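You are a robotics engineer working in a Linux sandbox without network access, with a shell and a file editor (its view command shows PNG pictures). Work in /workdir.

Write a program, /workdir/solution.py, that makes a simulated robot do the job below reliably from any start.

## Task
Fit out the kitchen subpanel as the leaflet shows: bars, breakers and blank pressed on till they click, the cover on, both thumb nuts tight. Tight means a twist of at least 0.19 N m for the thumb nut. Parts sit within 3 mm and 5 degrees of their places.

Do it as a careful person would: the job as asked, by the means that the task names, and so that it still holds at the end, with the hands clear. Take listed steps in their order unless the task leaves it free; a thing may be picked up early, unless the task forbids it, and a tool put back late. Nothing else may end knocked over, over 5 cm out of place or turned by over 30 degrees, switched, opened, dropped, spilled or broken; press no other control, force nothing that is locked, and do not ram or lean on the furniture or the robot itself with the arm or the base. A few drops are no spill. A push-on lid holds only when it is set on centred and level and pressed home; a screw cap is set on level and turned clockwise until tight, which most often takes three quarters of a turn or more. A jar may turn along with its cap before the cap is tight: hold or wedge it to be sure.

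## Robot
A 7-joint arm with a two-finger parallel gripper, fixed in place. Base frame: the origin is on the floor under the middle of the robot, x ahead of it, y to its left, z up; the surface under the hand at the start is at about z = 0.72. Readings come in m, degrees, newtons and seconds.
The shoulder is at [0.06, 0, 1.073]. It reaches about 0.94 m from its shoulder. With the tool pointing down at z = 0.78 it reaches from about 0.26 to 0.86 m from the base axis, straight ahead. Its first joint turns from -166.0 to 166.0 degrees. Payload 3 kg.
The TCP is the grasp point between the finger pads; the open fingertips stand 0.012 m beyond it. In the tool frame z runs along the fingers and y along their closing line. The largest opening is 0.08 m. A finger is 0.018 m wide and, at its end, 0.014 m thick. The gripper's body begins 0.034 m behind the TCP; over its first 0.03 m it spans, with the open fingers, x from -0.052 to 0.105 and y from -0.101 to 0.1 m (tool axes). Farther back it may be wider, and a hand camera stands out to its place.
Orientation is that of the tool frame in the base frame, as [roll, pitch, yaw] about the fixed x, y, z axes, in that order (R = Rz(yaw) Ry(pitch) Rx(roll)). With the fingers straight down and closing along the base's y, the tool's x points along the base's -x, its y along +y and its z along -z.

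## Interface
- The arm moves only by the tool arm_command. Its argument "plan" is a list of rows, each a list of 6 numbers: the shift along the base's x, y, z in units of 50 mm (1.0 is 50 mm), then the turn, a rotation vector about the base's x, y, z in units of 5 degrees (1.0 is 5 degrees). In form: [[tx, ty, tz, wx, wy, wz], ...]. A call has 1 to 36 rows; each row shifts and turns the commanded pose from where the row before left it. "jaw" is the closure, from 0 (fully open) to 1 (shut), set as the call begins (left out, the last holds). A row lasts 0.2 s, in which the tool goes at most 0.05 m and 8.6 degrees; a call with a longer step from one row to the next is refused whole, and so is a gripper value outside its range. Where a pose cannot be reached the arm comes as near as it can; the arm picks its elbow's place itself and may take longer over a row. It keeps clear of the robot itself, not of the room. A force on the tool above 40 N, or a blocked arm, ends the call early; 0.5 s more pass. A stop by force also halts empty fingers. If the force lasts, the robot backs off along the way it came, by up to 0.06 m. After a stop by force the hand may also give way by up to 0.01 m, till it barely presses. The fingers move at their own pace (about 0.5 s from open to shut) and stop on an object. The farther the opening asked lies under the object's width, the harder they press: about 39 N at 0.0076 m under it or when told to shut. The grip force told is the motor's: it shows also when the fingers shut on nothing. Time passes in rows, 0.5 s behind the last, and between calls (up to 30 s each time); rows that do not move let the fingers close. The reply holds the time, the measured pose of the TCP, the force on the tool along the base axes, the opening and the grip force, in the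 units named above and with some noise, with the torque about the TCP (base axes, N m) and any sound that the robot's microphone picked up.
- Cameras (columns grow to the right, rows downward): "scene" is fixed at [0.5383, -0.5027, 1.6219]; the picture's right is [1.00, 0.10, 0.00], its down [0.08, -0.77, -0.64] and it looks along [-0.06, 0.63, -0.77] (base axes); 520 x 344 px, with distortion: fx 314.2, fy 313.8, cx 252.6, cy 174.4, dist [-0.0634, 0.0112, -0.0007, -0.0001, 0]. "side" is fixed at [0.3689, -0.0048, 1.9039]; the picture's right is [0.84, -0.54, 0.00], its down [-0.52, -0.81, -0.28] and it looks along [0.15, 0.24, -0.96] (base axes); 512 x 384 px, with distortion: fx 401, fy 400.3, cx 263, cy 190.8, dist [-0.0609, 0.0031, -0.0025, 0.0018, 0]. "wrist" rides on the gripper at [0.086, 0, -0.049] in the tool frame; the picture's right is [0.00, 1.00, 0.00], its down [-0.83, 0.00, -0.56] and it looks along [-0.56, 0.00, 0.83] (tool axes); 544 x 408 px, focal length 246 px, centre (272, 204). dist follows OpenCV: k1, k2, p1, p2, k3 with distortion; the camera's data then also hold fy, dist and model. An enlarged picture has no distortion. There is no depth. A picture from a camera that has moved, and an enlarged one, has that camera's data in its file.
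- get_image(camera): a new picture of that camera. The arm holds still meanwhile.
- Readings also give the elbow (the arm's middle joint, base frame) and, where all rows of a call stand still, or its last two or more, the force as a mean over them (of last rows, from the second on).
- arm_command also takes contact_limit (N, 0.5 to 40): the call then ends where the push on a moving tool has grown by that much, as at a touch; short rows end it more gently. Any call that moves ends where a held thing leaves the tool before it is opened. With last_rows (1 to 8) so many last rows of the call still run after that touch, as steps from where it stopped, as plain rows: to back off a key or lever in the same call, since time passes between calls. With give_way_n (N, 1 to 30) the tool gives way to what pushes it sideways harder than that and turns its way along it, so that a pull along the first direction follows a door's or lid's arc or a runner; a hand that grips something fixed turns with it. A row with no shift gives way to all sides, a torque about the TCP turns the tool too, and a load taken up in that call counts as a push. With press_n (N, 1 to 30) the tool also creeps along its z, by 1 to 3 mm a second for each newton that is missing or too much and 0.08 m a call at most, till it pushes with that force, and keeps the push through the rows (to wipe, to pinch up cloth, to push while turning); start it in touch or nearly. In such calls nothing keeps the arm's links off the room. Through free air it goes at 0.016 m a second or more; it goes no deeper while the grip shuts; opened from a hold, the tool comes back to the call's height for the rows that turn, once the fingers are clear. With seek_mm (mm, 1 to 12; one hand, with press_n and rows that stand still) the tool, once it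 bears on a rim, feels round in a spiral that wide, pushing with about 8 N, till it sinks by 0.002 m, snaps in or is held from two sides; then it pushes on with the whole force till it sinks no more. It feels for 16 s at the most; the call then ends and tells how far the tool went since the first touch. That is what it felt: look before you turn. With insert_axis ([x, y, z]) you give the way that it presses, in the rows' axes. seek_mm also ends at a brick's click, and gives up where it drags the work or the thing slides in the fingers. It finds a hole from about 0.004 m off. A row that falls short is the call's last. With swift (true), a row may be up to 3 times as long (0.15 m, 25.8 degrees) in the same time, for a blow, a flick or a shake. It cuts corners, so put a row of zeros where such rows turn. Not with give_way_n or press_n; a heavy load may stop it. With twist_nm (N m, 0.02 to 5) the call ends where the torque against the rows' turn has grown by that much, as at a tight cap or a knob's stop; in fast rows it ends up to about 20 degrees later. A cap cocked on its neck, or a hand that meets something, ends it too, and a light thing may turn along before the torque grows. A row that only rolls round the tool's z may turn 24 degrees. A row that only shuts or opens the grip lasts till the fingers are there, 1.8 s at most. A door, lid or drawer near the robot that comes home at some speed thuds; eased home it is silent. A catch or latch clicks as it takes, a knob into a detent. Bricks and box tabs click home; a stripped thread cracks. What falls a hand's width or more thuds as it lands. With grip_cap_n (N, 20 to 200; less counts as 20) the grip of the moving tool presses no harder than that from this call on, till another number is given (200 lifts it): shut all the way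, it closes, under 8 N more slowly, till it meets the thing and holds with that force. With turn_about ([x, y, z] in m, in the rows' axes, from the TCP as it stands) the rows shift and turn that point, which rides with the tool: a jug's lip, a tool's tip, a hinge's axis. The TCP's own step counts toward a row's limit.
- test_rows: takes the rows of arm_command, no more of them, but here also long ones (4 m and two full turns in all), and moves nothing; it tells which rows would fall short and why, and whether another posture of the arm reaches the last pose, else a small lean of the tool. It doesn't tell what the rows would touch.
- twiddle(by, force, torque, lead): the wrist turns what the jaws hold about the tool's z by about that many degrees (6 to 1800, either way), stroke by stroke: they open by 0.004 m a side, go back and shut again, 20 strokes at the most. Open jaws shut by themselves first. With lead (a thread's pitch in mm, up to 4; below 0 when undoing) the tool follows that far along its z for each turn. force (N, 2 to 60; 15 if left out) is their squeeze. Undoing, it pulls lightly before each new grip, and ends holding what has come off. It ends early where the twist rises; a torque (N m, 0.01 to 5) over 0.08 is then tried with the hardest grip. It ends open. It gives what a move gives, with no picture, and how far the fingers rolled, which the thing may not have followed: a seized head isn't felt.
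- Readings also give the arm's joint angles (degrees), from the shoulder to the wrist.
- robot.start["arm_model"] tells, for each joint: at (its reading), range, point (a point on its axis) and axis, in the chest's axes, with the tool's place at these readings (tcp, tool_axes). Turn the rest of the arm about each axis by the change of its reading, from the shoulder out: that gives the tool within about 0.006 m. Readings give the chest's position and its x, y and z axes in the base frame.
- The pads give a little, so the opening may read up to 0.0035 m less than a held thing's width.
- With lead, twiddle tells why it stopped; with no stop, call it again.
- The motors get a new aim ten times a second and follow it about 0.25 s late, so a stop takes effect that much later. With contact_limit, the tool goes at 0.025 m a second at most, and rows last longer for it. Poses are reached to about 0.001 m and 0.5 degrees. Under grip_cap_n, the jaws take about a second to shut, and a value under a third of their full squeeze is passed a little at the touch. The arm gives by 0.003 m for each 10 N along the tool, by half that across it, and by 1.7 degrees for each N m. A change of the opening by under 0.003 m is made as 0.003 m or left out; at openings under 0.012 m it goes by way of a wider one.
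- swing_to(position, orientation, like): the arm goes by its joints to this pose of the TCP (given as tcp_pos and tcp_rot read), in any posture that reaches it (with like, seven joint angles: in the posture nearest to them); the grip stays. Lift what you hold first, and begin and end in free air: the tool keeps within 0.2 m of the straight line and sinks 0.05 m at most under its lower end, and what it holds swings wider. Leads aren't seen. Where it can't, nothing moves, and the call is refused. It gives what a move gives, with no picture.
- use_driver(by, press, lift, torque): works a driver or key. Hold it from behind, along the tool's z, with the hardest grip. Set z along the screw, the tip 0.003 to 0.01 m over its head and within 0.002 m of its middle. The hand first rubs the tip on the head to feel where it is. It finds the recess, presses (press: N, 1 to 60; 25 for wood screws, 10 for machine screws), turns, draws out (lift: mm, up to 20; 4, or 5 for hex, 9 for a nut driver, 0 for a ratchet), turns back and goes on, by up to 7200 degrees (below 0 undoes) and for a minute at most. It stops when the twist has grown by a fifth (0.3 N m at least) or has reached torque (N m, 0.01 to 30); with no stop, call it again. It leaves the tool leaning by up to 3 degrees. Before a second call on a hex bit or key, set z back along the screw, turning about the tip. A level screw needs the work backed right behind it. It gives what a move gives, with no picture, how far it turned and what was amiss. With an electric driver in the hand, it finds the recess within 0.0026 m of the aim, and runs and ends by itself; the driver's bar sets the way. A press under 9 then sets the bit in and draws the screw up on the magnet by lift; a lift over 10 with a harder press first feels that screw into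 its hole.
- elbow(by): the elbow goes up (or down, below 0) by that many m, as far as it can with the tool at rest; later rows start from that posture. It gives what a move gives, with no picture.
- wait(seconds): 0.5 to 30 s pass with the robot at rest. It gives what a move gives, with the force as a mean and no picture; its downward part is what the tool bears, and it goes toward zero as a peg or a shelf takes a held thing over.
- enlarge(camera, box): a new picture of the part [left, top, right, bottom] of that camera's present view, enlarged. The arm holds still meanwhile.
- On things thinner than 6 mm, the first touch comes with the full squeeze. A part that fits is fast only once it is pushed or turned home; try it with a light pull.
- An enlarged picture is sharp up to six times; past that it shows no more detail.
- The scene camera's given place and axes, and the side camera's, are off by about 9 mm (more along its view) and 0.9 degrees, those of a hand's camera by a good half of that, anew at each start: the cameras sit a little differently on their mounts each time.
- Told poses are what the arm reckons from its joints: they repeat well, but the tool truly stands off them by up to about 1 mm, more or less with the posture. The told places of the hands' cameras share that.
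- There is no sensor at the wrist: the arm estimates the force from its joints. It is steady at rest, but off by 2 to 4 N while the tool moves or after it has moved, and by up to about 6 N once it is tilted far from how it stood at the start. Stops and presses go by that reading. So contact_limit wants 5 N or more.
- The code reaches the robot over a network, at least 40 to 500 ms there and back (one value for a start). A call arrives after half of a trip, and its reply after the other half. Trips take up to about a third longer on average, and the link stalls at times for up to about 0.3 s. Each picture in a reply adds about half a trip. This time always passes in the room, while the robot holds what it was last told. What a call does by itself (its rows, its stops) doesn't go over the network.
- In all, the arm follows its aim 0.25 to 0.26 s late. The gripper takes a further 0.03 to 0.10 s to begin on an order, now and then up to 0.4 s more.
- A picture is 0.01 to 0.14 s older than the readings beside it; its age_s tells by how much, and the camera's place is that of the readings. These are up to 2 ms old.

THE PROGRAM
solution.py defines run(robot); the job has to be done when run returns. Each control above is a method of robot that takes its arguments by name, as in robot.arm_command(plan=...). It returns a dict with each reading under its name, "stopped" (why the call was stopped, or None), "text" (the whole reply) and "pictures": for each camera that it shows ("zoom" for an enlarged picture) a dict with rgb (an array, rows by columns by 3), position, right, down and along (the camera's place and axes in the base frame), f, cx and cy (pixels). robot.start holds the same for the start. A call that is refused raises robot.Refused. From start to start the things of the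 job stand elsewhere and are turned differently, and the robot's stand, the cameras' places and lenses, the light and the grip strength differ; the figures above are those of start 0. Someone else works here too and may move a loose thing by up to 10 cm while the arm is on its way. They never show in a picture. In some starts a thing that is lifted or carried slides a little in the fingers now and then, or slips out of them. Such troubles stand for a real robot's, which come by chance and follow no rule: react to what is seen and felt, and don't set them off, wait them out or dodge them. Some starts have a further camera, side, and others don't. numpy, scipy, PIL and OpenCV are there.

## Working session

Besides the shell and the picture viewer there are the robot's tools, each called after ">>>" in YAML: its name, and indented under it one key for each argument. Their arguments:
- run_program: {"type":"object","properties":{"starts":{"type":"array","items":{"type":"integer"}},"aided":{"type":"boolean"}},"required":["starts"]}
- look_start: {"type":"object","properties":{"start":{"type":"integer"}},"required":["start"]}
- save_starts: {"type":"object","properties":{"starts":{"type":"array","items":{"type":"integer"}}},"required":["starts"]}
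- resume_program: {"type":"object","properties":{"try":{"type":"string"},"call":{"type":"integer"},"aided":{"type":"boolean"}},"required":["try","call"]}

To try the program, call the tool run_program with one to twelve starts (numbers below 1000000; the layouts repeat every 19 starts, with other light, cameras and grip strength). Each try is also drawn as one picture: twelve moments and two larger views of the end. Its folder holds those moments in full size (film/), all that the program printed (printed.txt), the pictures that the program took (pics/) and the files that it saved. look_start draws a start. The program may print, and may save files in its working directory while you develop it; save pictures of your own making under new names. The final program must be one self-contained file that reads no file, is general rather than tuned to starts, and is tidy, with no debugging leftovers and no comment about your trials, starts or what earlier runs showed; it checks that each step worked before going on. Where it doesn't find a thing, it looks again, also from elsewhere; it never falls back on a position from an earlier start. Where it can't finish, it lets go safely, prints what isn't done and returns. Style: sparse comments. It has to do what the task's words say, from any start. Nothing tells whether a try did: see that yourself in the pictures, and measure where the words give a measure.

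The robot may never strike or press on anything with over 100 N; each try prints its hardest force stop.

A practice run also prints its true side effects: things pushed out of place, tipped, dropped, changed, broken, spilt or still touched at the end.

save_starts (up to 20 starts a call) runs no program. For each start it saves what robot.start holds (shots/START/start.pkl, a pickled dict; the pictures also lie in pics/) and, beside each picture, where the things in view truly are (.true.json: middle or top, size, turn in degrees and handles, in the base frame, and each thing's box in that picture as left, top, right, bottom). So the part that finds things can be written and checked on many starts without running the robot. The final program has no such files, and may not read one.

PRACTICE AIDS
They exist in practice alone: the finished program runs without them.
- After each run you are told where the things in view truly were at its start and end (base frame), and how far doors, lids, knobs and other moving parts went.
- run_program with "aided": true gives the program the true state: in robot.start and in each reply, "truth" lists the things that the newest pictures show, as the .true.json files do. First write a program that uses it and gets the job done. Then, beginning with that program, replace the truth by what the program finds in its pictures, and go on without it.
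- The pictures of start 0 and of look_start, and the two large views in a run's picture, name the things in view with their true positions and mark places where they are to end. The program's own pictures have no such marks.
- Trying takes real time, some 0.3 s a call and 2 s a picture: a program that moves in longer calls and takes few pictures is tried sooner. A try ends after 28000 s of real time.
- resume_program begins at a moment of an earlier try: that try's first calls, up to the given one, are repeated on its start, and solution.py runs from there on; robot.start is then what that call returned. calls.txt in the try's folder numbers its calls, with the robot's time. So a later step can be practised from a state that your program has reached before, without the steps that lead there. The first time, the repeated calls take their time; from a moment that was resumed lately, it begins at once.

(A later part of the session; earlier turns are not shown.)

```bash
cd /workdir && cat src/a_geom.py src/b_models.py
```

```text
import collections
import contextlib
import functools
import itertools

import cv2
import numpy as np
from scipy.spatial import ConvexHull, cKDTree
from scipy.spatial.transform import Rotation

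MM = 1e-3
EX, EY, EZ = np.eye(3)
WOOD, DARK, RED, BLUE, GREEN, YELLOW, COPPER, BRASS, WHITE, GREY, DULL = range(11)


# ---------------------------------------------------------------- poses

def unit(v):
    return v / np.linalg.norm(v, axis=-1, keepdims=True)


def shift(x=0.0, y=0.0, z=0.0):
    T = np.eye(4)
    T[:3, 3] = x, y, z
    return T


def spin(axis, degrees):
    x, y, z = axis
    K = np.array([[0, -z, y], [z, 0, -x], [-y, x, 0]])
    a = np.radians(degrees)
    T = np.eye(4)
    T[:3, :3] += np.sin(a) * K + (1 - np.cos(a)) * K @ K
    return T


def frame(R, p):
    T = np.eye(4)
    T[:3, :3], T[:3, 3] = R, p
    return T


def inv(T):
    return frame(T[:3, :3].T, -T[:3, :3].T @ T[:3, 3])


def apply(T, points):
    return np.asarray(points) @ T[:3, :3].T + T[:3, 3]


def twist(v):
    return frame(Rotation.from_rotvec(v[3:]).as_matrix(), v[:3])


def untwist(T):
    return np.r_[T[:3, 3], Rotation.from_matrix(T[:3, :3]).as_rotvec()]


def apart(A, B):
    """Distance (m) and angle (degrees) between two poses."""
    d = untwist(inv(A) @ B)
    return np.linalg.norm(d[:3]), np.degrees(np.linalg.norm(d[3:]))


def heading(v):
    return np.degrees(np.arctan2(v[1], v[0]))


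def wrap(degrees, period=360):
    return (degrees + period / 2) % period - period / 2


def raised(T, dz):
    return shift(z=dz) @ T


def backed(tool, distance):
    """The hand drawn back as steeply as it can go without its pads scraping."""
    return shift(*distance * unit(EZ - tool[2, 1] * tool[:3, 1])) @ tool


DOWN = spin(EY, 180)


# ---------------------------------------------------------------- shapes

class Solid:
    """A convex body; its corners are given in mm."""

    def __init__(self, corners, tone=None, outlined=True):
        self.corners = np.array(corners, float) * MM
        self.tone, self.outlined = tone, outlined
        planes = ConvexHull(self.corners).equations
        self.planes = planes[np.sort(np.unique(planes.round(5) + 0.0, axis=0, return_index=True)[1])]
        self.touch = abs(self.corners @ self.planes[:, :3].T + self.planes[:, 3]) < 1e-6
        self.lo, self.hi = self.corners.min(0), self.corners.max(0)

    def edges(self):
        for i, j in itertools.combinations(range(len(self.corners)), 2):
            faces = np.flatnonzero(self.touch[i] & self.touch[j])
            if len(faces) == 2:
                yield self.corners[i], self.corners[j], *self.planes[faces, :3]

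    def surface(self, spacing):
        """Points spread over the faces, with their normals."""
        for plane, on in zip(self.planes, self.touch.T):
            face, n = self.corners[on], plane[:3]
            u = unit(np.cross(n, np.eye(3)[np.argmin(abs(n))]))
            axes = np.array([u, np.cross(n, u)])
            flat = face @ axes.T
            grids = []
            for lo, hi in zip(flat.min(0), flat.max(0)):
                count = max(1, round((hi - lo) / spacing))
                grids.append(lo + (np.arange(count) + 0.5) * (hi - lo) / count)
            if np.ptp(flat, axis=0).min() > 2.5 * MM:
                points = np.array(list(itertools.product(*grids))) @ axes - plane[3] * n
                for p in points[self.depth(points) < 1e-6]:
                    yield p, n

    def depth(self, points):
        """Roughly the distance from the body; negative inside."""
        return (points @ self.planes[:, :3].T + self.planes[:, 3]).max(-1)

    def hides(self, points, eye, grow):
        height = points @ self.planes[:, :3].T + self.planes[:, 3] - grow
        rate = (eye - points) @ self.planes[:, :3].T
        t = -height / np.where(abs(rate) < 1e-12, 1e-12, rate)
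        entry = np.where(rate < 0, t, 0).max(-1).clip(0)
        leave = np.where(rate >= 0, t, 1).min(-1).clip(None, 1)
        return entry < leave

    def range_along(self, eye, rays, grow):
        """How far rays from eye go before they meet the body."""
        rate = rays @ self.planes[:, :3].T
        t = (grow - eye @ self.planes[:, :3].T - self.planes[:, 3]) / np.where(abs(rate) < 1e-12, 1e-12, rate)
        entry, leave = np.where(rate < 0, t, 0).max(-1), np.where(rate >= 0, t, np.inf).min(-1)
        return np.where(entry < leave, entry, np.inf)

    def may_show(self, tone):
        """Anything can be printed on white."""
        return self.tone in (tone, WHITE) or (self.tone in (DULL, None) and tone in (DARK, GREY))


def span(v):
    return (-v, v) if np.isscalar(v) else v


def box(x, y, z, tone=None, outlined=True):
    return Solid(list(itertools.product(span(x), span(y), span(z))), tone, outlined)


def taper(levels, tone=None, outlined=True):
    """A body through rectangles (x, y, z) stacked along z."""
    return Solid([(a, b, z) for x, y, z in levels for a in span(x) for b in span(y)], tone, outlined)


def circle(x, y, z, radius, sides=12):
    a = np.arange(sides) * 2 * np.pi / sides
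    return np.c_[x + radius * np.cos(a), y + radius * np.sin(a), np.full(sides, z)]


def prism(x, y, z, radius, tone=None, outlined=True, sides=12):
    return Solid(np.vstack([circle(x, y, h, radius, sides) for h in z]), tone, outlined)


def rectangle(x, y, z):
    (x0, x1), (y0, y1) = span(x), span(y)
    return np.array([[x0, y0, z], [x1, y0, z], [x1, y1, z], [x0, y1, z]])


class Shape:
    """Solids and flat outlines (mm, anticlockwise seen from outside), sampled for fitting to pictures."""

    def __init__(self, solids, marks=(), step=2.0, patch=8.0):
        self.solids = solids
        lines = [e for s in solids if s.outlined for e in s.edges()]
        for mark in marks:
            mark = np.array(mark, float) * MM
            n = unit(np.cross(mark[1] - mark[0], mark[2] - mark[1]))
            lines += [(a, b, n, -n) for a, b in zip(mark, np.roll(mark, -1, 0))]
        rows = [np.zeros((0, 12))]
        for a, b, n1, n2 in lines:
            count = max(1, round(np.linalg.norm(b - a) / (step * MM)))
            t = (np.arange(count)[:, None] + 0.5) / count
            rows.append(np.c_[a + t * (b - a), np.tile(np.r_[unit(b - a), n1, n2], (count, 1))])
        self.points, self.tangents, self.left, self.right = np.hsplit(np.vstack(rows), 4)
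        self.is_mark = (self.left * self.right).sum(1) < -0.999
        spots = [(p, n, s.tone) for s in solids if s.tone is not None for p, n in s.surface(patch * MM)]
        self.spots, self.normals, self.tones = (np.array([s[i] for s in spots]) for i in range(3))
        self.corners = np.vstack([s.corners for s in solids])
        self.lo, self.hi = self.corners.min(0), self.corners.max(0)
        self.centre = (self.lo + self.hi) / 2
        self.radius = np.linalg.norm(self.hi - self.lo) / 2

    def cloud(self):
        """Points all over the shape, for keeping clear of it."""
        points = [p for s in self.solids for p, _ in s.surface(12 * MM)]
        for a, b, *_ in (e for s in self.solids for e in s.edges()):
            points += list(np.linspace(a, b, int(np.linalg.norm(b - a) / (6 * MM)) + 2))
        return np.unique(np.round(points, 4), axis=0)

    @functools.cache
    def toned(self, tone):
        return Shape([s for s in self.solids if s.may_show(tone)], step=50, patch=50)

    def distance(self, points, most):
        """Roughly how near the points come, up to most."""
        points = points[((points > self.lo - most) & (points < self.hi + most)).all(1)]
        return min(most, self.depth(points).min()) if len(points) else most

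    def hides(self, points, eye, grow=-0.2 * MM):
        hidden = np.zeros(len(points), bool)
        for solid in self.solids:
            hidden |= solid.hides(points, eye, grow)
        return hidden

    def depth(self, points):
        return np.min([s.depth(points) for s in self.solids], 0)

    def outline(self, eye):
        """Which edge points can be seen from eye."""
        ray = unit(eye - self.points)
        a, b = (ray * self.left).sum(1), (ray * self.right).sum(1)
        sharp = (self.left * self.right).sum(1) < 0.3
        shown = np.where(self.is_mark, a > 0.15, (a * b < 0) | (sharp & (np.minimum(a, b) > 0.15)))
        index = np.flatnonzero(shown)
        return index[~self.hides(self.points[index], eye)]


# ---------------------------------------------------------------- the things, in mm

PITCH, FLOOR, BED, RIM, LEDGE, SHEET, STUD, PINS = 25.8, 13.5, 18.5, 66.0, 68.0, 2.0, 138.0, 72.0
BENCH = np.array([[-0.65, -0.22], [0.65, 0.51]])
UPRIGHT = np.eye(4)
STUDS = [Solid(np.vstack([circle(x, 0, z, r) for z, r in ((64, 2.9), (77.2, 2.9), (79.8, 2.1))])) for x in (-STUD, STUD)]
SLOTS = np.arange(-4, 5) * PITCH
STAB_ROW = Shape([box(104, (13.5, 26.5), (BED, 28))])
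PRONGS = Shape([box((x - 0.6, x + 0.6), (13.5, 26.5), (BED, 28), None, False) for x in SLOTS]
               + [prism(x, y, (FLOOR, 20.3), 3, sides=8) for x in (-40, 40) for y in (-PINS, PINS)])


class Kind:
    """A sort of part: its shape, the tone to seek it by, the ways it mostly lies and those it may fall into."""

    def __init__(self, name, shape, tone, rests, odd=(), period=360, blur=6.0, bulk=None):
        self.name, self.shape, self.tone, self.period, self.blur = name, shape, tone, period, blur * MM
        self.bulk = Shape(bulk, step=5) if bulk else shape
        self.rests, self.odd_rests = ([self.grounded(R) for R in group] for group in (rests, odd))

    def lowest(self, T):
        return apply(T, self.shape.corners)[:, 2].min()

    def grounded(self, T, ground=0.0):
        return raised(T, ground - self.lowest(T))


def breaker(name, tone, half):
    nose = taper([(half, 22, 44), (half, 22, 58.5), (half - 1.4, 20.6, 60)], tone)
    toggle = box(half - 7.9, (-7.6, -1.4), (59, 68.4), DARK)
    screws = [circle(x, -30.3, 46.3, 3.2) for x in ([0] if half < 20 else [-PITCH / 2, PITCH / 2])]
    shape = Shape([box(half - 0.1, 37.8, (0.1, 45.4), DARK), nose, toggle], screws, step=1.5, patch=7)
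    return Kind(name, shape, tone, [UPRIGHT, spin(EY, 90), spin(EY, -90)], [spin(EX, 90), spin(EX, -90)])


def bar(name, base, metal, tone):
    marks = [circle(x, 0, 0, 3.6)[::-1] for x in (-40, 40)]
    for x in np.arange(-4, 5) * 11:
        hole = circle(x, 14, 5.8, 1.9, 8)[:, [0, 2, 1]]
        marks += [hole[::-1], hole * [1, -1, 1], circle(x, 0, 22, 3.2, 8)]
    shape = Shape([box(54.8, 7.75, (0, 9), base), box(51.7, 5.8, (8, 20.7), metal)], marks, step=1.5, patch=7)
    return Kind(name, shape, tone, [UPRIGHT, spin(EX, 99.6)], [spin(EX, -99.6)], blur=4)


def cover():
    sheet = [box(155, y, (0, SHEET), GREY, False) for y in ((-110, -23.8), (23.8, 110))]
    sheet += [box(x, 23.8, (0, SHEET), GREY, False) for x in ((-155, -117.3), (117.3, 155))]
    labels = [box(60, (y - 10, y + 10), (1, SHEET + 0.2), YELLOW) for y in (-88, 88)]
    handles = [box(40.8, (y - 4.5, y + 4.5), (23, 35), DARK) for y in (-50, 50)]
    posts = [prism(x, y, (1, 24), 4, outlined=False, sides=6) for x in (-34, 34) for y in (-50, 50)]
    marks = [rectangle(154.8, 109.7, SHEET), rectangle(117.4, 23.6, SHEET)]
    marks += [circle(x, 0, SHEET, 4) for x in (-STUD, STUD)]
    return Kind('cover', Shape(sheet + labels + handles + posts, marks, step=3, patch=16), YELLOW, [UPRIGHT], period=180)


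def thumb_nut():
    solids = [prism(0, 0, (4.2, 16), 13.2, BRASS), prism(0, 0, (0, 4.5), 8.1, BRASS)]
    shape = Shape(solids, [circle(0, 0, 16, 3.1), circle(0, 0, 0, 4.4)[::-1]], step=1.2, patch=5)
    return Kind('thumb nut', shape, BRASS, [UPRIGHT], [spin(EX, 90), spin(EX, 180)], period=30)


def blank():
    solids = [box(11.6, 22.7, (0, 4), DARK), box(12, 27.6, (3.3, 6.1), DARK), box(4.6, 16.6, (5.5, 22.6), DARK)]
    odd = [spin(EY, 114), spin(EY, -114), spin(EY, 180)]
    return Kind('blank', Shape(solids, step=1.2, patch=6), DARK, [UPRIGHT], odd, period=180)


def panel():
    walls = [box(155, y, (FLOOR, RIM), DULL, False) for y in ((-110, -106), (106, 110))]
    walls += [box(x, 110, (FLOOR, RIM), DULL, False) for x in ((-155, -151), (151, 155))]
    floor = [box(167, 122, (0, 9), None, False), box(155, 110, (9, FLOOR), DULL, False)]
    bed = [box(121.2, 43.7, (FLOOR, BED), DARK, False), box(116.3, (13.6, 26.4), (BED - 1, BED + 0.8), COPPER, False)]
    rails = [box(121.2, y, (FLOOR, 22.5), None, False) for y in ((-43.7, -39.5), (39.5, 43.7))]
    labels = [box((x - 7.1, x + 7.1), (-58.1, -43.9), (FLOOR - 1, FLOOR + 0.25), WHITE, False) for x in SLOTS]
    posts = [prism(x, 0, (FLOOR, RIM - 1), 7) for x in (-STUD, STUD)]
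    marks = [rectangle(154.9, 109.9, RIM), rectangle(151, 106, RIM), rectangle(116.3, (13.6, 26.4), BED + 0.8)]
    marks += [rectangle((x - 7.1, x + 7.1), (-58.1, -43.9), FLOOR + 0.25) for x in SLOTS]
    solids = walls + floor + bed + rails + labels + posts + STUDS + PRONGS.solids
    bulk = walls + floor + bed + rails + [box((x - 7, x + 7), 7, (0, 80)) for x in (-STUD, STUD)]
    return Kind('panel', Shape(solids, marks, step=3, patch=22), COPPER, [UPRIGHT], blur=45, bulk=bulk)


def leaflet():
    face = [(x, y, z) for x in (-210, 210) for y, z in ((0, 0), (143, 265), (147, 263), (5, 0))]
    prop = [(x, y, z) for x in (-205, 205) for y, z in ((6, 0), (100, 172), (185, 0))]
    return Kind('leaflet', Shape([Solid(face, WHITE), Solid(prop, None, False)], step=8, patch=40), WHITE, [UPRIGHT], blur=60)


PANEL, LEAFLET, COVER = panel(), leaflet(), cover()
GROUND_BAR, NEUTRAL_BAR = bar('ground bar', GREEN, COPPER, GREEN), bar('neutral bar', GREY, DULL, GREY)
DOUBLE = breaker('double breaker', GREEN, 25.3)
RED_BREAKER, BLUE_BREAKER, YELLOW_BREAKER = (
    breaker(name + ' breaker', tone, 12.4) for name, tone in (('red', RED), ('blue', BLUE), ('yellow', YELLOW)))
NUT, BLANK = thumb_nut(), blank()
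BARS, BREAKERS = (GROUND_BAR, NEUTRAL_BAR), (DOUBLE, RED_BREAKER, BLUE_BREAKER, YELLOW_BREAKER)
STOCK = {COVER: 1, DOUBLE: 1, RED_BREAKER: 2, BLUE_BREAKER: 2, YELLOW_BREAKER: 2, GROUND_BAR: 1, NUT: 2,
         NEUTRAL_BAR: 1, BLANK: 1}

STAND = Shape([box((-50, 195), 185, (690, 760)), prism(60, 0, (750, 1150), 105, sides=8)], step=50)
FINGER = Shape([box(9.5, (0, 14.5), (-8, 12)), taper([(10, (4, 16), -8), (11, (8, 27), -24), (11, (0, 27), -40)])])
PALM = Shape([taper([(23, 102, -34), (33, 104, -50), (33, 104, -100)]), box((-54, -25), 17, (-80, -36)),
              Solid([(x, y, z) for x, z in ((97, -41), (113, -65), (92, -81), (25, -85), (25, -55)) for y in (-15, 15)]),
              prism(0, 0, (-170, -100), 48, sides=8), box(35, (0, 96), (-150, -100))], step=50)


def fingers(tool, gap):
    return [(FINGER, tool @ spin(EZ, a) @ shift(y=gap / 2)) for a in (0, 180)]
```

```bash
cd /workdir && cat src/c_fit.py src/d_seek.py
```

```text
# ---------------------------------------------------------------- pictures

class View:
    """A picture of the wrist camera. The mount's correction is shared by all views."""

    def __init__(self, picture, tool, gap, mount):
        self.rgb = np.asarray(picture['rgb'], np.uint8)
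        self.smooth = cv2.GaussianBlur(np.sqrt(self.rgb + np.float32(8)) * 2048, (0, 0), 0.8).astype(np.uint16)
        self.f, self.middle = picture['f'], np.array([picture['cx'], picture['cy']]) - 0.5
        axes = np.c_[picture['right'], picture['down'], picture['along']]
        self.told = frame(Rotation.from_matrix(axes).as_matrix(), picture['position'])
        self.tool, self.gap, self.mount = tool, gap, mount
        self.size = np.array(self.rgb.shape[1::-1])
        self.maps = None

    @property
    def pose(self):
        return self.told @ self.mount

    def pixels(self, local):
        return self.f * local[..., :2] / local[..., 2:].clip(1e-3) + self.middle

    def project(self, points):
        return self.pixels(apply(inv(self.pose), points))

    def inside(self, uv, margin=0):
        return ((uv > margin) & (uv < self.size - 1 - margin)).all(-1)

    def on_plane(self, uv, z):
        pose = self.pose
        rays = np.c_[(np.atleast_2d(uv) - self.middle) / self.f, np.ones(np.size(uv) // 2)] @ pose[:3, :3].T
        return pose[:3, 3] + rays * ((z - pose[2, 3]) / rays[:, 2:].clip(None, -1e-3))

    def blocked(self, points, others):
        """Which of the points lie behind the fingers or behind one of others, given as (shape, pose)."""
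        eye = self.pose[:3, 3]
        hidden = np.zeros(len(points), bool)
        if len(points):
            rays = unit(points - eye)
            for shape, T in list(others) + fingers(self.tool, self.gap):
                to = apply(T, shape.centre) - eye
                near = np.linalg.norm(np.cross(rays, to), axis=1) < shape.radius + 2 * MM
                if near.any():
                    back = inv(T)
                    hidden[near] |= shape.hides(apply(back, points[near]), apply(back, eye), 0.8 * MM)
        return hidden


def sample(image, uv):
    flat = uv.reshape(-1, uv.shape[-2], 2).astype(np.float32)
    out = cv2.remap(image, flat, None, cv2.INTER_LINEAR, borderMode=cv2.BORDER_REPLICATE)
    return out.reshape(uv.shape[:-1] + image.shape[2:]).astype(np.float32)


class Edges:
    """The edges of a shape that one view shows, and where they are found in it."""

    def __init__(self, view, shape, T, others):
        self.view, self.shape = view, shape
        index = shape.outline(apply(inv(T), view.pose[:3, 3]))
        world = apply(T, shape.points[index])
        keep = view.inside(view.project(world), 4)
        keep[keep] = ~view.blocked(world[keep], others)
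        self.index = index[keep]

    def search(self, T, reach):
        """Looks across each edge, as far as reach (m), for the strongest step."""
        view = self.view
        M = inv(view.pose) @ T
        local = apply(M, self.shape.points[self.index])
        uv = view.pixels(local)
        along = view.pixels(local + self.shape.tangents[self.index] @ M[:3, :3].T * 1e-4) - uv
        self.scale = view.f / local[:, 2]
        lengthwise = np.linalg.norm(along, axis=1) / (1e-4 * self.scale)
        along = unit(along + 1e-12)
        self.normal = along[:, ::-1] * [1, -1]
        pixels = max(reach * np.median(self.scale), 1.5)
        steps = np.arange(-np.ceil(pixels) - 2, np.ceil(pixels) + 3)
        grid = uv[:, None] + steps[:, None] * self.normal[:, None]
        profile = sum(sample(view.smooth, grid + k * along[:, None]) for k in (-1.5, 0, 1.5)) / (3 * 128)
        slope = np.linalg.norm(profile[:, 2:] - profile[:, :-2], axis=2) / 2
        mid = slope[:, 1:-1]
        peaks = (mid >= slope[:, :-2]) & (mid > slope[:, 2:])
        merit = peaks * np.sqrt(mid) * np.exp(-0.5 * (steps[2:-2] / (0.7 * pixels)) ** 2)
        k, rows = merit.argmax(1) + 1, np.arange(len(uv))
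        a, b, c = slope[rows, k - 1], slope[rows, k], slope[rows, k + 1]
        offset = steps[k + 1] + (0.5 * (a - c) / np.minimum(a - 2 * b + c, -1e-6)).clip(-0.5, 0.5)
        self.found = uv + offset[:, None] * self.normal
        self.weight = (merit.max(1) > 0) * (lengthwise > 0.25) * ((b - 1.5) / 8).clip(0, 1)
        self.sigma = max(0.3 * pixels, 0.5)

    def equations(self, T):
        """Misfits (pixels) and their rates by a twist of the shape and by one of the camera."""
        M = inv(self.view.pose) @ T
        points = self.shape.points[self.index]
        local = apply(M, points)
        misfit = ((self.found - self.view.pixels(local)) * self.normal).sum(1)
        pull = np.c_[self.normal, -(self.normal * local[:, :2]).sum(1) / local[:, 2]] * (self.view.f / local[:, 2:])
        own = pull @ M[:3, :3]
        weight = self.weight / (1 + (misfit / self.sigma) ** 2) ** 2 / self.sigma ** 2
        return misfit, weight, np.c_[own, np.cross(points, own)], -np.c_[pull, np.cross(local, pull)]

    def agreement(self, T):
        """Per point, how well an edge of the picture lies on the model's."""
        misfit = self.equations(T)[0]
        return (self.weight > 0.1) * (abs(misfit) < np.maximum(0.9, 0.45 * MM * self.scale))


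def slack(xy, z, tilt, yaw):
    """How far (mm, degrees) a pose may be off along and about the base's axes."""
    return np.r_[np.array([xy, xy, z]) * MM, np.radians([tilt, tilt, yaw])]


def fit(views, shape, T, loose, reaches=(4, 2, 1, 0.6), others=(), axes=np.eye(3)):
    """Moves the shape onto the edges in the views. Gives the pose and the share of edge points that agree."""
    start, edges = T, []
    basis = np.kron(np.eye(2), axes.T @ T[:3, :3])
    prior = basis.T @ np.diag(loose ** -2.0) @ basis * 20
    for reach in reaches:
        edges = [e for e in (Edges(v, shape, T, others) for v in views) if len(e.index) > 8]
        for _ in range(2):
            for e in edges:
                e.search(T, reach * MM)
            for _ in range(2):
                H, g = prior.copy(), -prior @ untwist(inv(start) @ T)
                for e in edges:
                    misfit, weight, J, _ = e.equations(T)
                    H += J.T @ (J * weight[:, None])
                    g += J.T @ (weight * misfit)
                T = T @ twist(np.linalg.solve(H, g))
    return T, np.concatenate([e.agreement(T) for e in edges]).mean() if edges else 0.0


def fit_part(views, kind, T, *args):
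    """Like fit. A nut counts as round: it keeps the turn that it is given."""
    if kind is not NUT:
        return fit(views, kind.shape, T, *args)
    found, agreement = max((fit(views, kind.shape, T @ spin(EZ, yaw), *args) for yaw in (0, 10, 20)), key=lambda f: f[1])
    return found @ spin(EZ, heading((inv(found) @ T)[:, 0])), agreement


def calibrate(views, shape, T):
    """Fits the camera's mount and a fixed shape's pose together; each view may be off a little besides."""
    mount, start, told = views[0].mount, T, [v.told for v in views]
    sizes = [slack(30, 1, 0.01, 10), slack(8, 8, 0.5, 0.5)] + [slack(0.1, 0.1, 0.015, 0.015)] * len(views)
    prior = np.diag(np.concatenate(sizes) ** -2.0)
    for reach in (18, 14, 10, 7, 5, 3, 2, 1.2, 0.8, 0.6):
        edges = [Edges(v, shape, T, ()) for v in views]
        for _ in range(4):
            off = [inv(start) @ T, mount] + [inv(U) @ v.told for U, v in zip(told, views)]
            H, g = prior.copy(), -prior @ np.concatenate([untwist(U) for U in off])
            for i, e in enumerate(edges):
                if len(e.index) > 8:
                    e.search(T, reach * MM)
                    misfit, weight, J, C = e.equations(T)
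                    A = np.zeros((len(misfit), len(g)))
                    A[:, :12], A[:, 12 + 6 * i:18 + 6 * i] = np.c_[J, C], C
                    H += A.T @ (A * weight[:, None])
                    g += A.T @ (weight * misfit)
            steps = [twist(v) for v in np.linalg.solve(H, g).reshape(-1, 6)]
            T, mount[:] = T @ steps[0], mount @ steps[1]
            for view, step in zip(views, steps[2:]):
                view.told = view.told @ step
    return T, np.concatenate([e.agreement(T) for e in edges if len(e.index) > 8]).mean()


# ---------------------------------------------------------------- finding things by their tones

def ramp(v, zero, one):
    return ((v - zero) / (one - zero)).clip(0, 1)


def bench_colour(pixels, percentile):
    """The colour of the bench top among the pixels, to undo the camera's cast and brightness."""
    r, g, b = pixels.T.astype(np.float32)
    warmth = (r - b) / (r + 1)
    woody = (r > g) & (g > b) & (r > 70) & (warmth < 0.6)
    return np.median(pixels[woody & (warmth > np.percentile(warmth[woody], percentile))], 0)


def tone_maps(rgb, wood):
    """Per pixel, how much (0 to 255) it looks like each tone."""
    rgb = cv2.GaussianBlur(rgb.astype(np.float32), (0, 0), 0.6)
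    gain = np.float32([1.0, 0.83, 0.62] / wood)
    glare = ramp(rgb.max(2, keepdims=True), 235, 255)
    hue, sat, val = cv2.split(cv2.cvtColor(rgb * (gain * (1 - glare) + gain.mean() * glare), cv2.COLOR_RGB2HSV))

    def band(centre, full, none):
        return ramp(abs(wrap(hue - centre)), none, full)

    lit = ramp(val, 0.15, 0.28)
    maps = {
        WOOD: band(33, 9, 18) * ramp(sat, 0.16, 0.26) * ramp(sat, 0.62, 0.52) * ramp(val, 0.3, 0.5),
        DARK: np.maximum(ramp(val, 0.62, 0.42) * ramp(sat, 0.42, 0.26), ramp(val, 0.26, 0.16)),
        RED: band(0, 9, 17) * ramp(sat, 0.35, 0.55) * lit,
        BLUE: band(220, 20, 35) * ramp(sat, 0.25, 0.42) * lit,
        GREEN: band(128, 30, 50) * ramp(sat, 0.2, 0.35) * lit,
        YELLOW: band(50, 8, 15) * ramp(sat, 0.42, 0.58) * ramp(val, 0.3, 0.5),
        COPPER: band(20, 7, 14) * ramp(sat, 0.44, 0.58) * lit,
        BRASS: np.maximum(band(42, 11, 19) * ramp(sat, 0.52, 0.66) * lit,
                          band(54, 10, 16) * ramp(sat, 0.06, 0.15) * ramp(val, 1.1, 1.25)),
        WHITE: ramp(sat, 0.24, 0.14) * ramp(val, 0.75, 1.0),
        GREY: ramp(sat, 0.24, 0.14) * ramp(val, 0.3, 0.45)}
    maps[DULL] = np.maximum(maps[DARK], maps[GREY])
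    return np.dstack([(maps[tone] * 255).astype(np.uint8) for tone in range(len(maps))])


def look_up(view, points, tones):
    uv = view.project(points)
    column, row = np.moveaxis(uv.round().astype(int).clip(0, view.size - 1), -1, 0)
    return view.maps[row, column, tones] / 255, view.inside(uv)


def likeness(views, kind, T, others, offsets=np.zeros((1, 3)), ground=None):
    """How well the tones in the views fit a part at T, for each offset. Bare bench should show round it."""
    shape = kind.shape
    points, tones = shape.spots, shape.tones
    if ground is not None:
        corners = apply(T, shape.corners)
        ring = np.linspace(0, 2 * np.pi, 24, endpoint=False)
        out = np.c_[np.cos(ring), np.sin(ring), np.zeros(24)]
        outer = corners[(corners @ out.T).argmax(0)]
        halo = np.vstack([outer, (outer + np.roll(outer, 1, 0)) / 2]) + np.vstack([out, out]) * ((7 if kind in BARS else 4) * MM + 0.06 * shape.radius)
        halo[:, 2] = ground
        points, tones = np.vstack([points, apply(inv(T), halo)]), np.r_[tones, np.full(48, WOOD)]
    world = apply(T, points)
    groups, mirrors = np.unique(tones), np.zeros(len(tones), bool)
    if kind is NEUTRAL_BAR:
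        mirrors[:len(shape.spots)] = shape.normals @ T[2, :3] < 0.5
    total, count = np.zeros((len(offsets), len(groups))), np.zeros((len(offsets), len(groups)))
    for view in views:
        eye = apply(inv(T), view.pose[:3, 3])
        facing = np.ones(len(points))
        facing[:len(shape.spots)] = (unit(eye - shape.spots) * shape.normals).sum(1)
        index = np.flatnonzero((facing > 0.15) & ~mirrors)
        index = index[~shape.hides(points[index], eye, -0.05 * MM)]
        index = index[~view.blocked(world[index], others)]
        value, inside = look_up(view, world[index] + offsets[:, None], tones[index])
        if kind is NEUTRAL_BAR:
            value -= 2.5 * (tones[index] == WOOD) * look_up(view, world[index] + offsets[:, None], GREY)[0]
        member = (tones[index, None] == groups) * facing[index, None]
        total += (value * inside) @ member
        count += inside @ member
    weight = np.where(groups == WOOD, 0.6, 1.0)
    shown = count / (count + 1.5) if kind in BARS else np.ones_like(count)
    return (total / (count + 1.5)) @ weight / ((0.3 + 0.7 * shown) @ weight)


def anchors(view, kind, others, ground):
    """Places at which the view shows much of the kind's tone, with their strength."""
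    scale = view.f / max(view.pose[2, 3] - ground, 0.05)
    sigma = kind.blur * scale
    shrink = max(1.0, sigma / 2)
    tone = cv2.resize(view.maps[..., kind.tone] / np.float32(255), None, fx=1 / shrink, fy=1 / shrink, interpolation=cv2.INTER_AREA)
    near, far = (cv2.GaussianBlur(tone, (0, 0), k * sigma / shrink, borderType=cv2.BORDER_REPLICATE) for k in (1, 4))
    tone = near - far if kind.tone in (GREY, DARK) else near
    floor = 0.03 if kind is PANEL else 0.2
    rows, columns = np.nonzero((tone >= cv2.dilate(tone, np.ones((7, 7)))) & (tone > floor))
    height = np.median(kind.shape.spots[kind.shape.tones == kind.tone, 2])
    places = view.on_plane((np.c_[columns, rows] + 0.5) * shrink - 0.5, ground + (height if len(kind.rests) == 1 else 0.02))
    free = ~view.blocked(places, others)
    return list(zip(tone[rows, columns][free], [view] * free.sum(), places[free]))


def settle(views, kind, T, others, ground, reaches):
    """Fits a part at its height and tilt; gives how well it fits (0 to 1) and its pose. Ground is the bench's, if it lies on it."""
    T, agreement = fit_part(views, kind, T, slack(10, 1, 0.3, 10), reaches, others)
    score = 0.65 * likeness(views, kind, T, others, ground=ground)[0] + 0.35 * agreement
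    return score, T if ground is None else raised(T, max(0.0, ground - 0.5 * MM - kind.lowest(T)))


def showing(views, place, others, count):
    """The views that show a place largest."""
    place = np.array([place])
    good = [v for v in views if v.inside(v.project(place), 10)[0] and not v.blocked(place + [0, 0, 0.01], others)[0]]
    return sorted(good, key=lambda v: np.linalg.norm(place - v.pose[:3, 3]) ** 2 / v.f)[:count]


def hub(kind):
    """The middle of a patch of the tone by which a kind is sought."""
    coloured = kind.shape.spots[kind.shape.tones == kind.tone]
    return (coloured[coloured[:, 1] > 0] if kind is COVER else coloured).mean(0)


def poses_near(views, kind, place, others, ground):
    """The best poses of a part whose tone shows at place."""
    shape = kind.shape
    stride = shape.radius / 14 if shape.radius > 0.1 else 4 * MM
    steps = np.arange(-4, 5) * stride
    offsets = np.array([(x, y, 0) for x in steps for y in steps])
    period = 360 if kind is COVER else kind.period
    trials = []
    for rest, yaw in itertools.product(kind.rests, np.arange(0, period, 6 if shape.radius > 0.1 else 12)):
        T = raised(spin(EZ, yaw) @ rest, ground)
        T[:2, 3] += place[:2] - apply(T, hub(kind))[:2]
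        scores = likeness(views[:2], kind, T, others, offsets, ground)
        trials.append((scores.max(), shift(*offsets[scores.argmax()]) @ T))
    trials.sort(key=lambda trial: -trial[0])
    chosen = []
    for score, T in trials:
        if score > max(0.35, trials[0][0] - 0.12) and len(chosen) < 4 and all(apart(T, U)[1] > 20 for U in chosen):
            chosen.append(T)
    reaches = (16, 10, 6, 4, 2, 1) if shape.radius > 0.1 else (5, 3, 2, 1)
    return [settle(views, kind, T, others, ground, reaches) for T in chosen]


def toggle_shows(views, kind, T):
    """How dark the views are where the toggle of a breaker at T would be."""
    toggle, values = kind.shape.solids[2], []
    spots = [(p, n) for p, n in toggle.surface(1.5 * MM) if p[2] > 0.062]
    points, normals = np.array(spots).transpose(1, 0, 2)
    for view in views:
        facing = (unit(apply(inv(T), view.pose[:3, 3]) - points) * normals).sum(1) > 0.2
        world = apply(T, points[facing])
        value, inside = look_up(view, world[~view.blocked(world, [(kind.shape, T)])], DARK)
        values += list(value[inside])
    return np.sum(values) / (len(values) + 2)


def holes_show(views, kind, T, others):
    """How far the views speak for (up to 0.6) or against the dark holes of a bar at T."""
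    holes = [(x, 5.8 * s, 14, 0, s, 0) for x in np.arange(-4, 5) * 11 for s in (1, -1)] + [(x, 0, 0, 0, 0, -1) for x in (-40, 40)]
    points, normals = np.hsplit(np.array(holes, float), 2)
    contrasts = [0.0] * 6
    for view in views:
        world = apply(T, points * MM)
        shown = (unit(view.pose[:3, 3] - world) * (normals @ T[:3, :3].T)).sum(1) > 0.3
        shown &= view.inside(view.project(world), 8) & ~view.blocked(world, others)
        if shown.any():
            uv = view.project(world[shown] + np.outer([0, -5.5, 5.5], T[:3, 0] * MM)[:, None])
            hole, *beside = sample(view.smooth, uv).mean(2)
            contrasts += list(ramp(hole / np.minimum(*beside), 1, 0.9) - 0.4)
    return np.mean(contrasts)


def centred(kind, rest):
    """A resting part with its middle over the origin."""
    return shift(*-apply(rest, kind.shape.centre)[:2]) @ rest


def polish(views, kind, T, others, ground):
    """Refits a part, minding that a bar looks alike along its length and a breaker from both ends."""
    guesses = [T]
    if kind in BARS:
        middle = shift(*apply(T, kind.shape.centre)[:2], ground) @ spin(EZ, heading(T[:3, 0]))
        guesses = [middle @ shift(x=d * MM) @ spin(EZ, yaw) @ centred(kind, kind.rests[rest])
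                   for d in (0, -5, 5, -11, 11, -17, 17, -23, 23) for rest, yaw in ((0, 0), (1, 0), (1, 180))]
    reaches = (10, 6, 4, 2, 1, 0.6) if kind is COVER else (4, 2.5, 1.5, 1, 0.6)
    score, T = max((settle(views, kind, U, others, ground, reaches) for U in guesses),
                   key=lambda f: f[0] + (0.25 * holes_show(views, kind, f[1], others) if kind in BARS else 0))
    if kind in BREAKERS:
        turned = settle(views, kind, T @ spin(EZ, 180), others, ground, (1.5, 1, 0.6))
        return max((score, T), turned, key=lambda f: f[0] + 0.5 * toggle_shows(views, kind, f[1]))
    return score, T


def overlaps(kind, T, others):
    inner = apply(T, kind.shape.centre + 0.7 * (kind.shape.spots - kind.shape.centre))
    return any((shape.depth(apply(inv(U), inner)) < 0).mean() > 0.05 for shape, U in others)


def seek(views, kind, others, ground, wanted=1, allowed=lambda place: True):
    """Up to wanted parts of a kind in the views, as (score, pose), best first."""
    leads = [a for v in views for a in anchors(v, kind, others, ground) if allowed(a[2])]
    places = np.array([place for _, _, place in leads]).reshape(-1, 3)
    reach = max(0.015, kind.shape.radius / 3)
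    strengths = np.array([strength for strength, _, _ in leads])
    support = [strength + 0.3 * np.sqrt(strengths[np.linalg.norm(places - place, axis=1) < reach].sum())
               for strength, _, place in leads]
    tried, found = [], []
    for i in np.argsort(support)[::-1]:
        _, view, place = leads[i]
        if len(tried) < 5 + 4 * wanted and all(np.linalg.norm(place - p) > reach for p in tried):
            tried.append(place)
            best = [view] + [v for v in showing(views, place, others, 3) if v is not view][:2]
            for _, T in poses_near(best, kind, place, others, ground):
                if allowed(apply(T, kind.shape.centre)) and not overlaps(kind, T, others):
                    found.append(settle(showing(views, apply(T, kind.shape.centre), others, 6) or best, kind, T, others, ground, (2, 1)))
    chosen = []
    for score, T in sorted(found, key=lambda f: -f[0]):
        if score > 0.4 and not overlaps(kind, T, [(kind.shape, U) for _, U in chosen]):
            chosen.append((score, T))
    return chosen[:wanted]


def find_leaflet(views, panel):
    """The leaflet stands behind the panel and roughly faces the way it does. Its foot is told by paper meeting wood."""
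    def border(out):
        foot = [(x, -out) for x in np.linspace(-200, 200, 21)]
        sides = [(x, s) for x in (-210 - out, 210 + out) for s in np.linspace(10, 100, 10)]
        return np.array([(x, s * (0.475 if s > 0 else 1), 0.88 * max(s, 0)) for x, s in foot + sides]) * MM

    points, tones = np.vstack([border(-8), border(8)]), np.repeat([WHITE, WOOD], 41)
    grid = np.array([(x, y, 0) for x in np.arange(-0.42, 0.43, 0.01) for y in np.arange(0.13, 0.42, 0.008)])
    offsets, trials = grid @ panel[:3, :3].T, []
    views = showing(views, apply(panel, [0, 0.25, 0]), [], 4) or views
    for yaw in np.arange(-25, 26, 2.5):
        T = panel @ spin(EZ, yaw)
        values, inside = np.array([look_up(view, apply(T, points) + offsets[:, None], tones) for view in views]).swapaxes(0, 1)
        means = (values * inside).sum(0) / (inside.sum(0) + 0.3)
        scores = (means[:, :41] * means[:, 41:]).mean(1)
        trials.append((scores.max(), shift(*offsets[scores.argmax()]) @ T))
    best = max(trials, key=lambda trial: trial[0])[1]
    T = settle(views, LEAFLET, best, [(PANEL.bulk, panel)], panel[2, 3], (8, 6, 4, 2))[1]
    return T if apart(T, best)[0] < 0.02 and apart(T, best)[1] < 4 else best
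```

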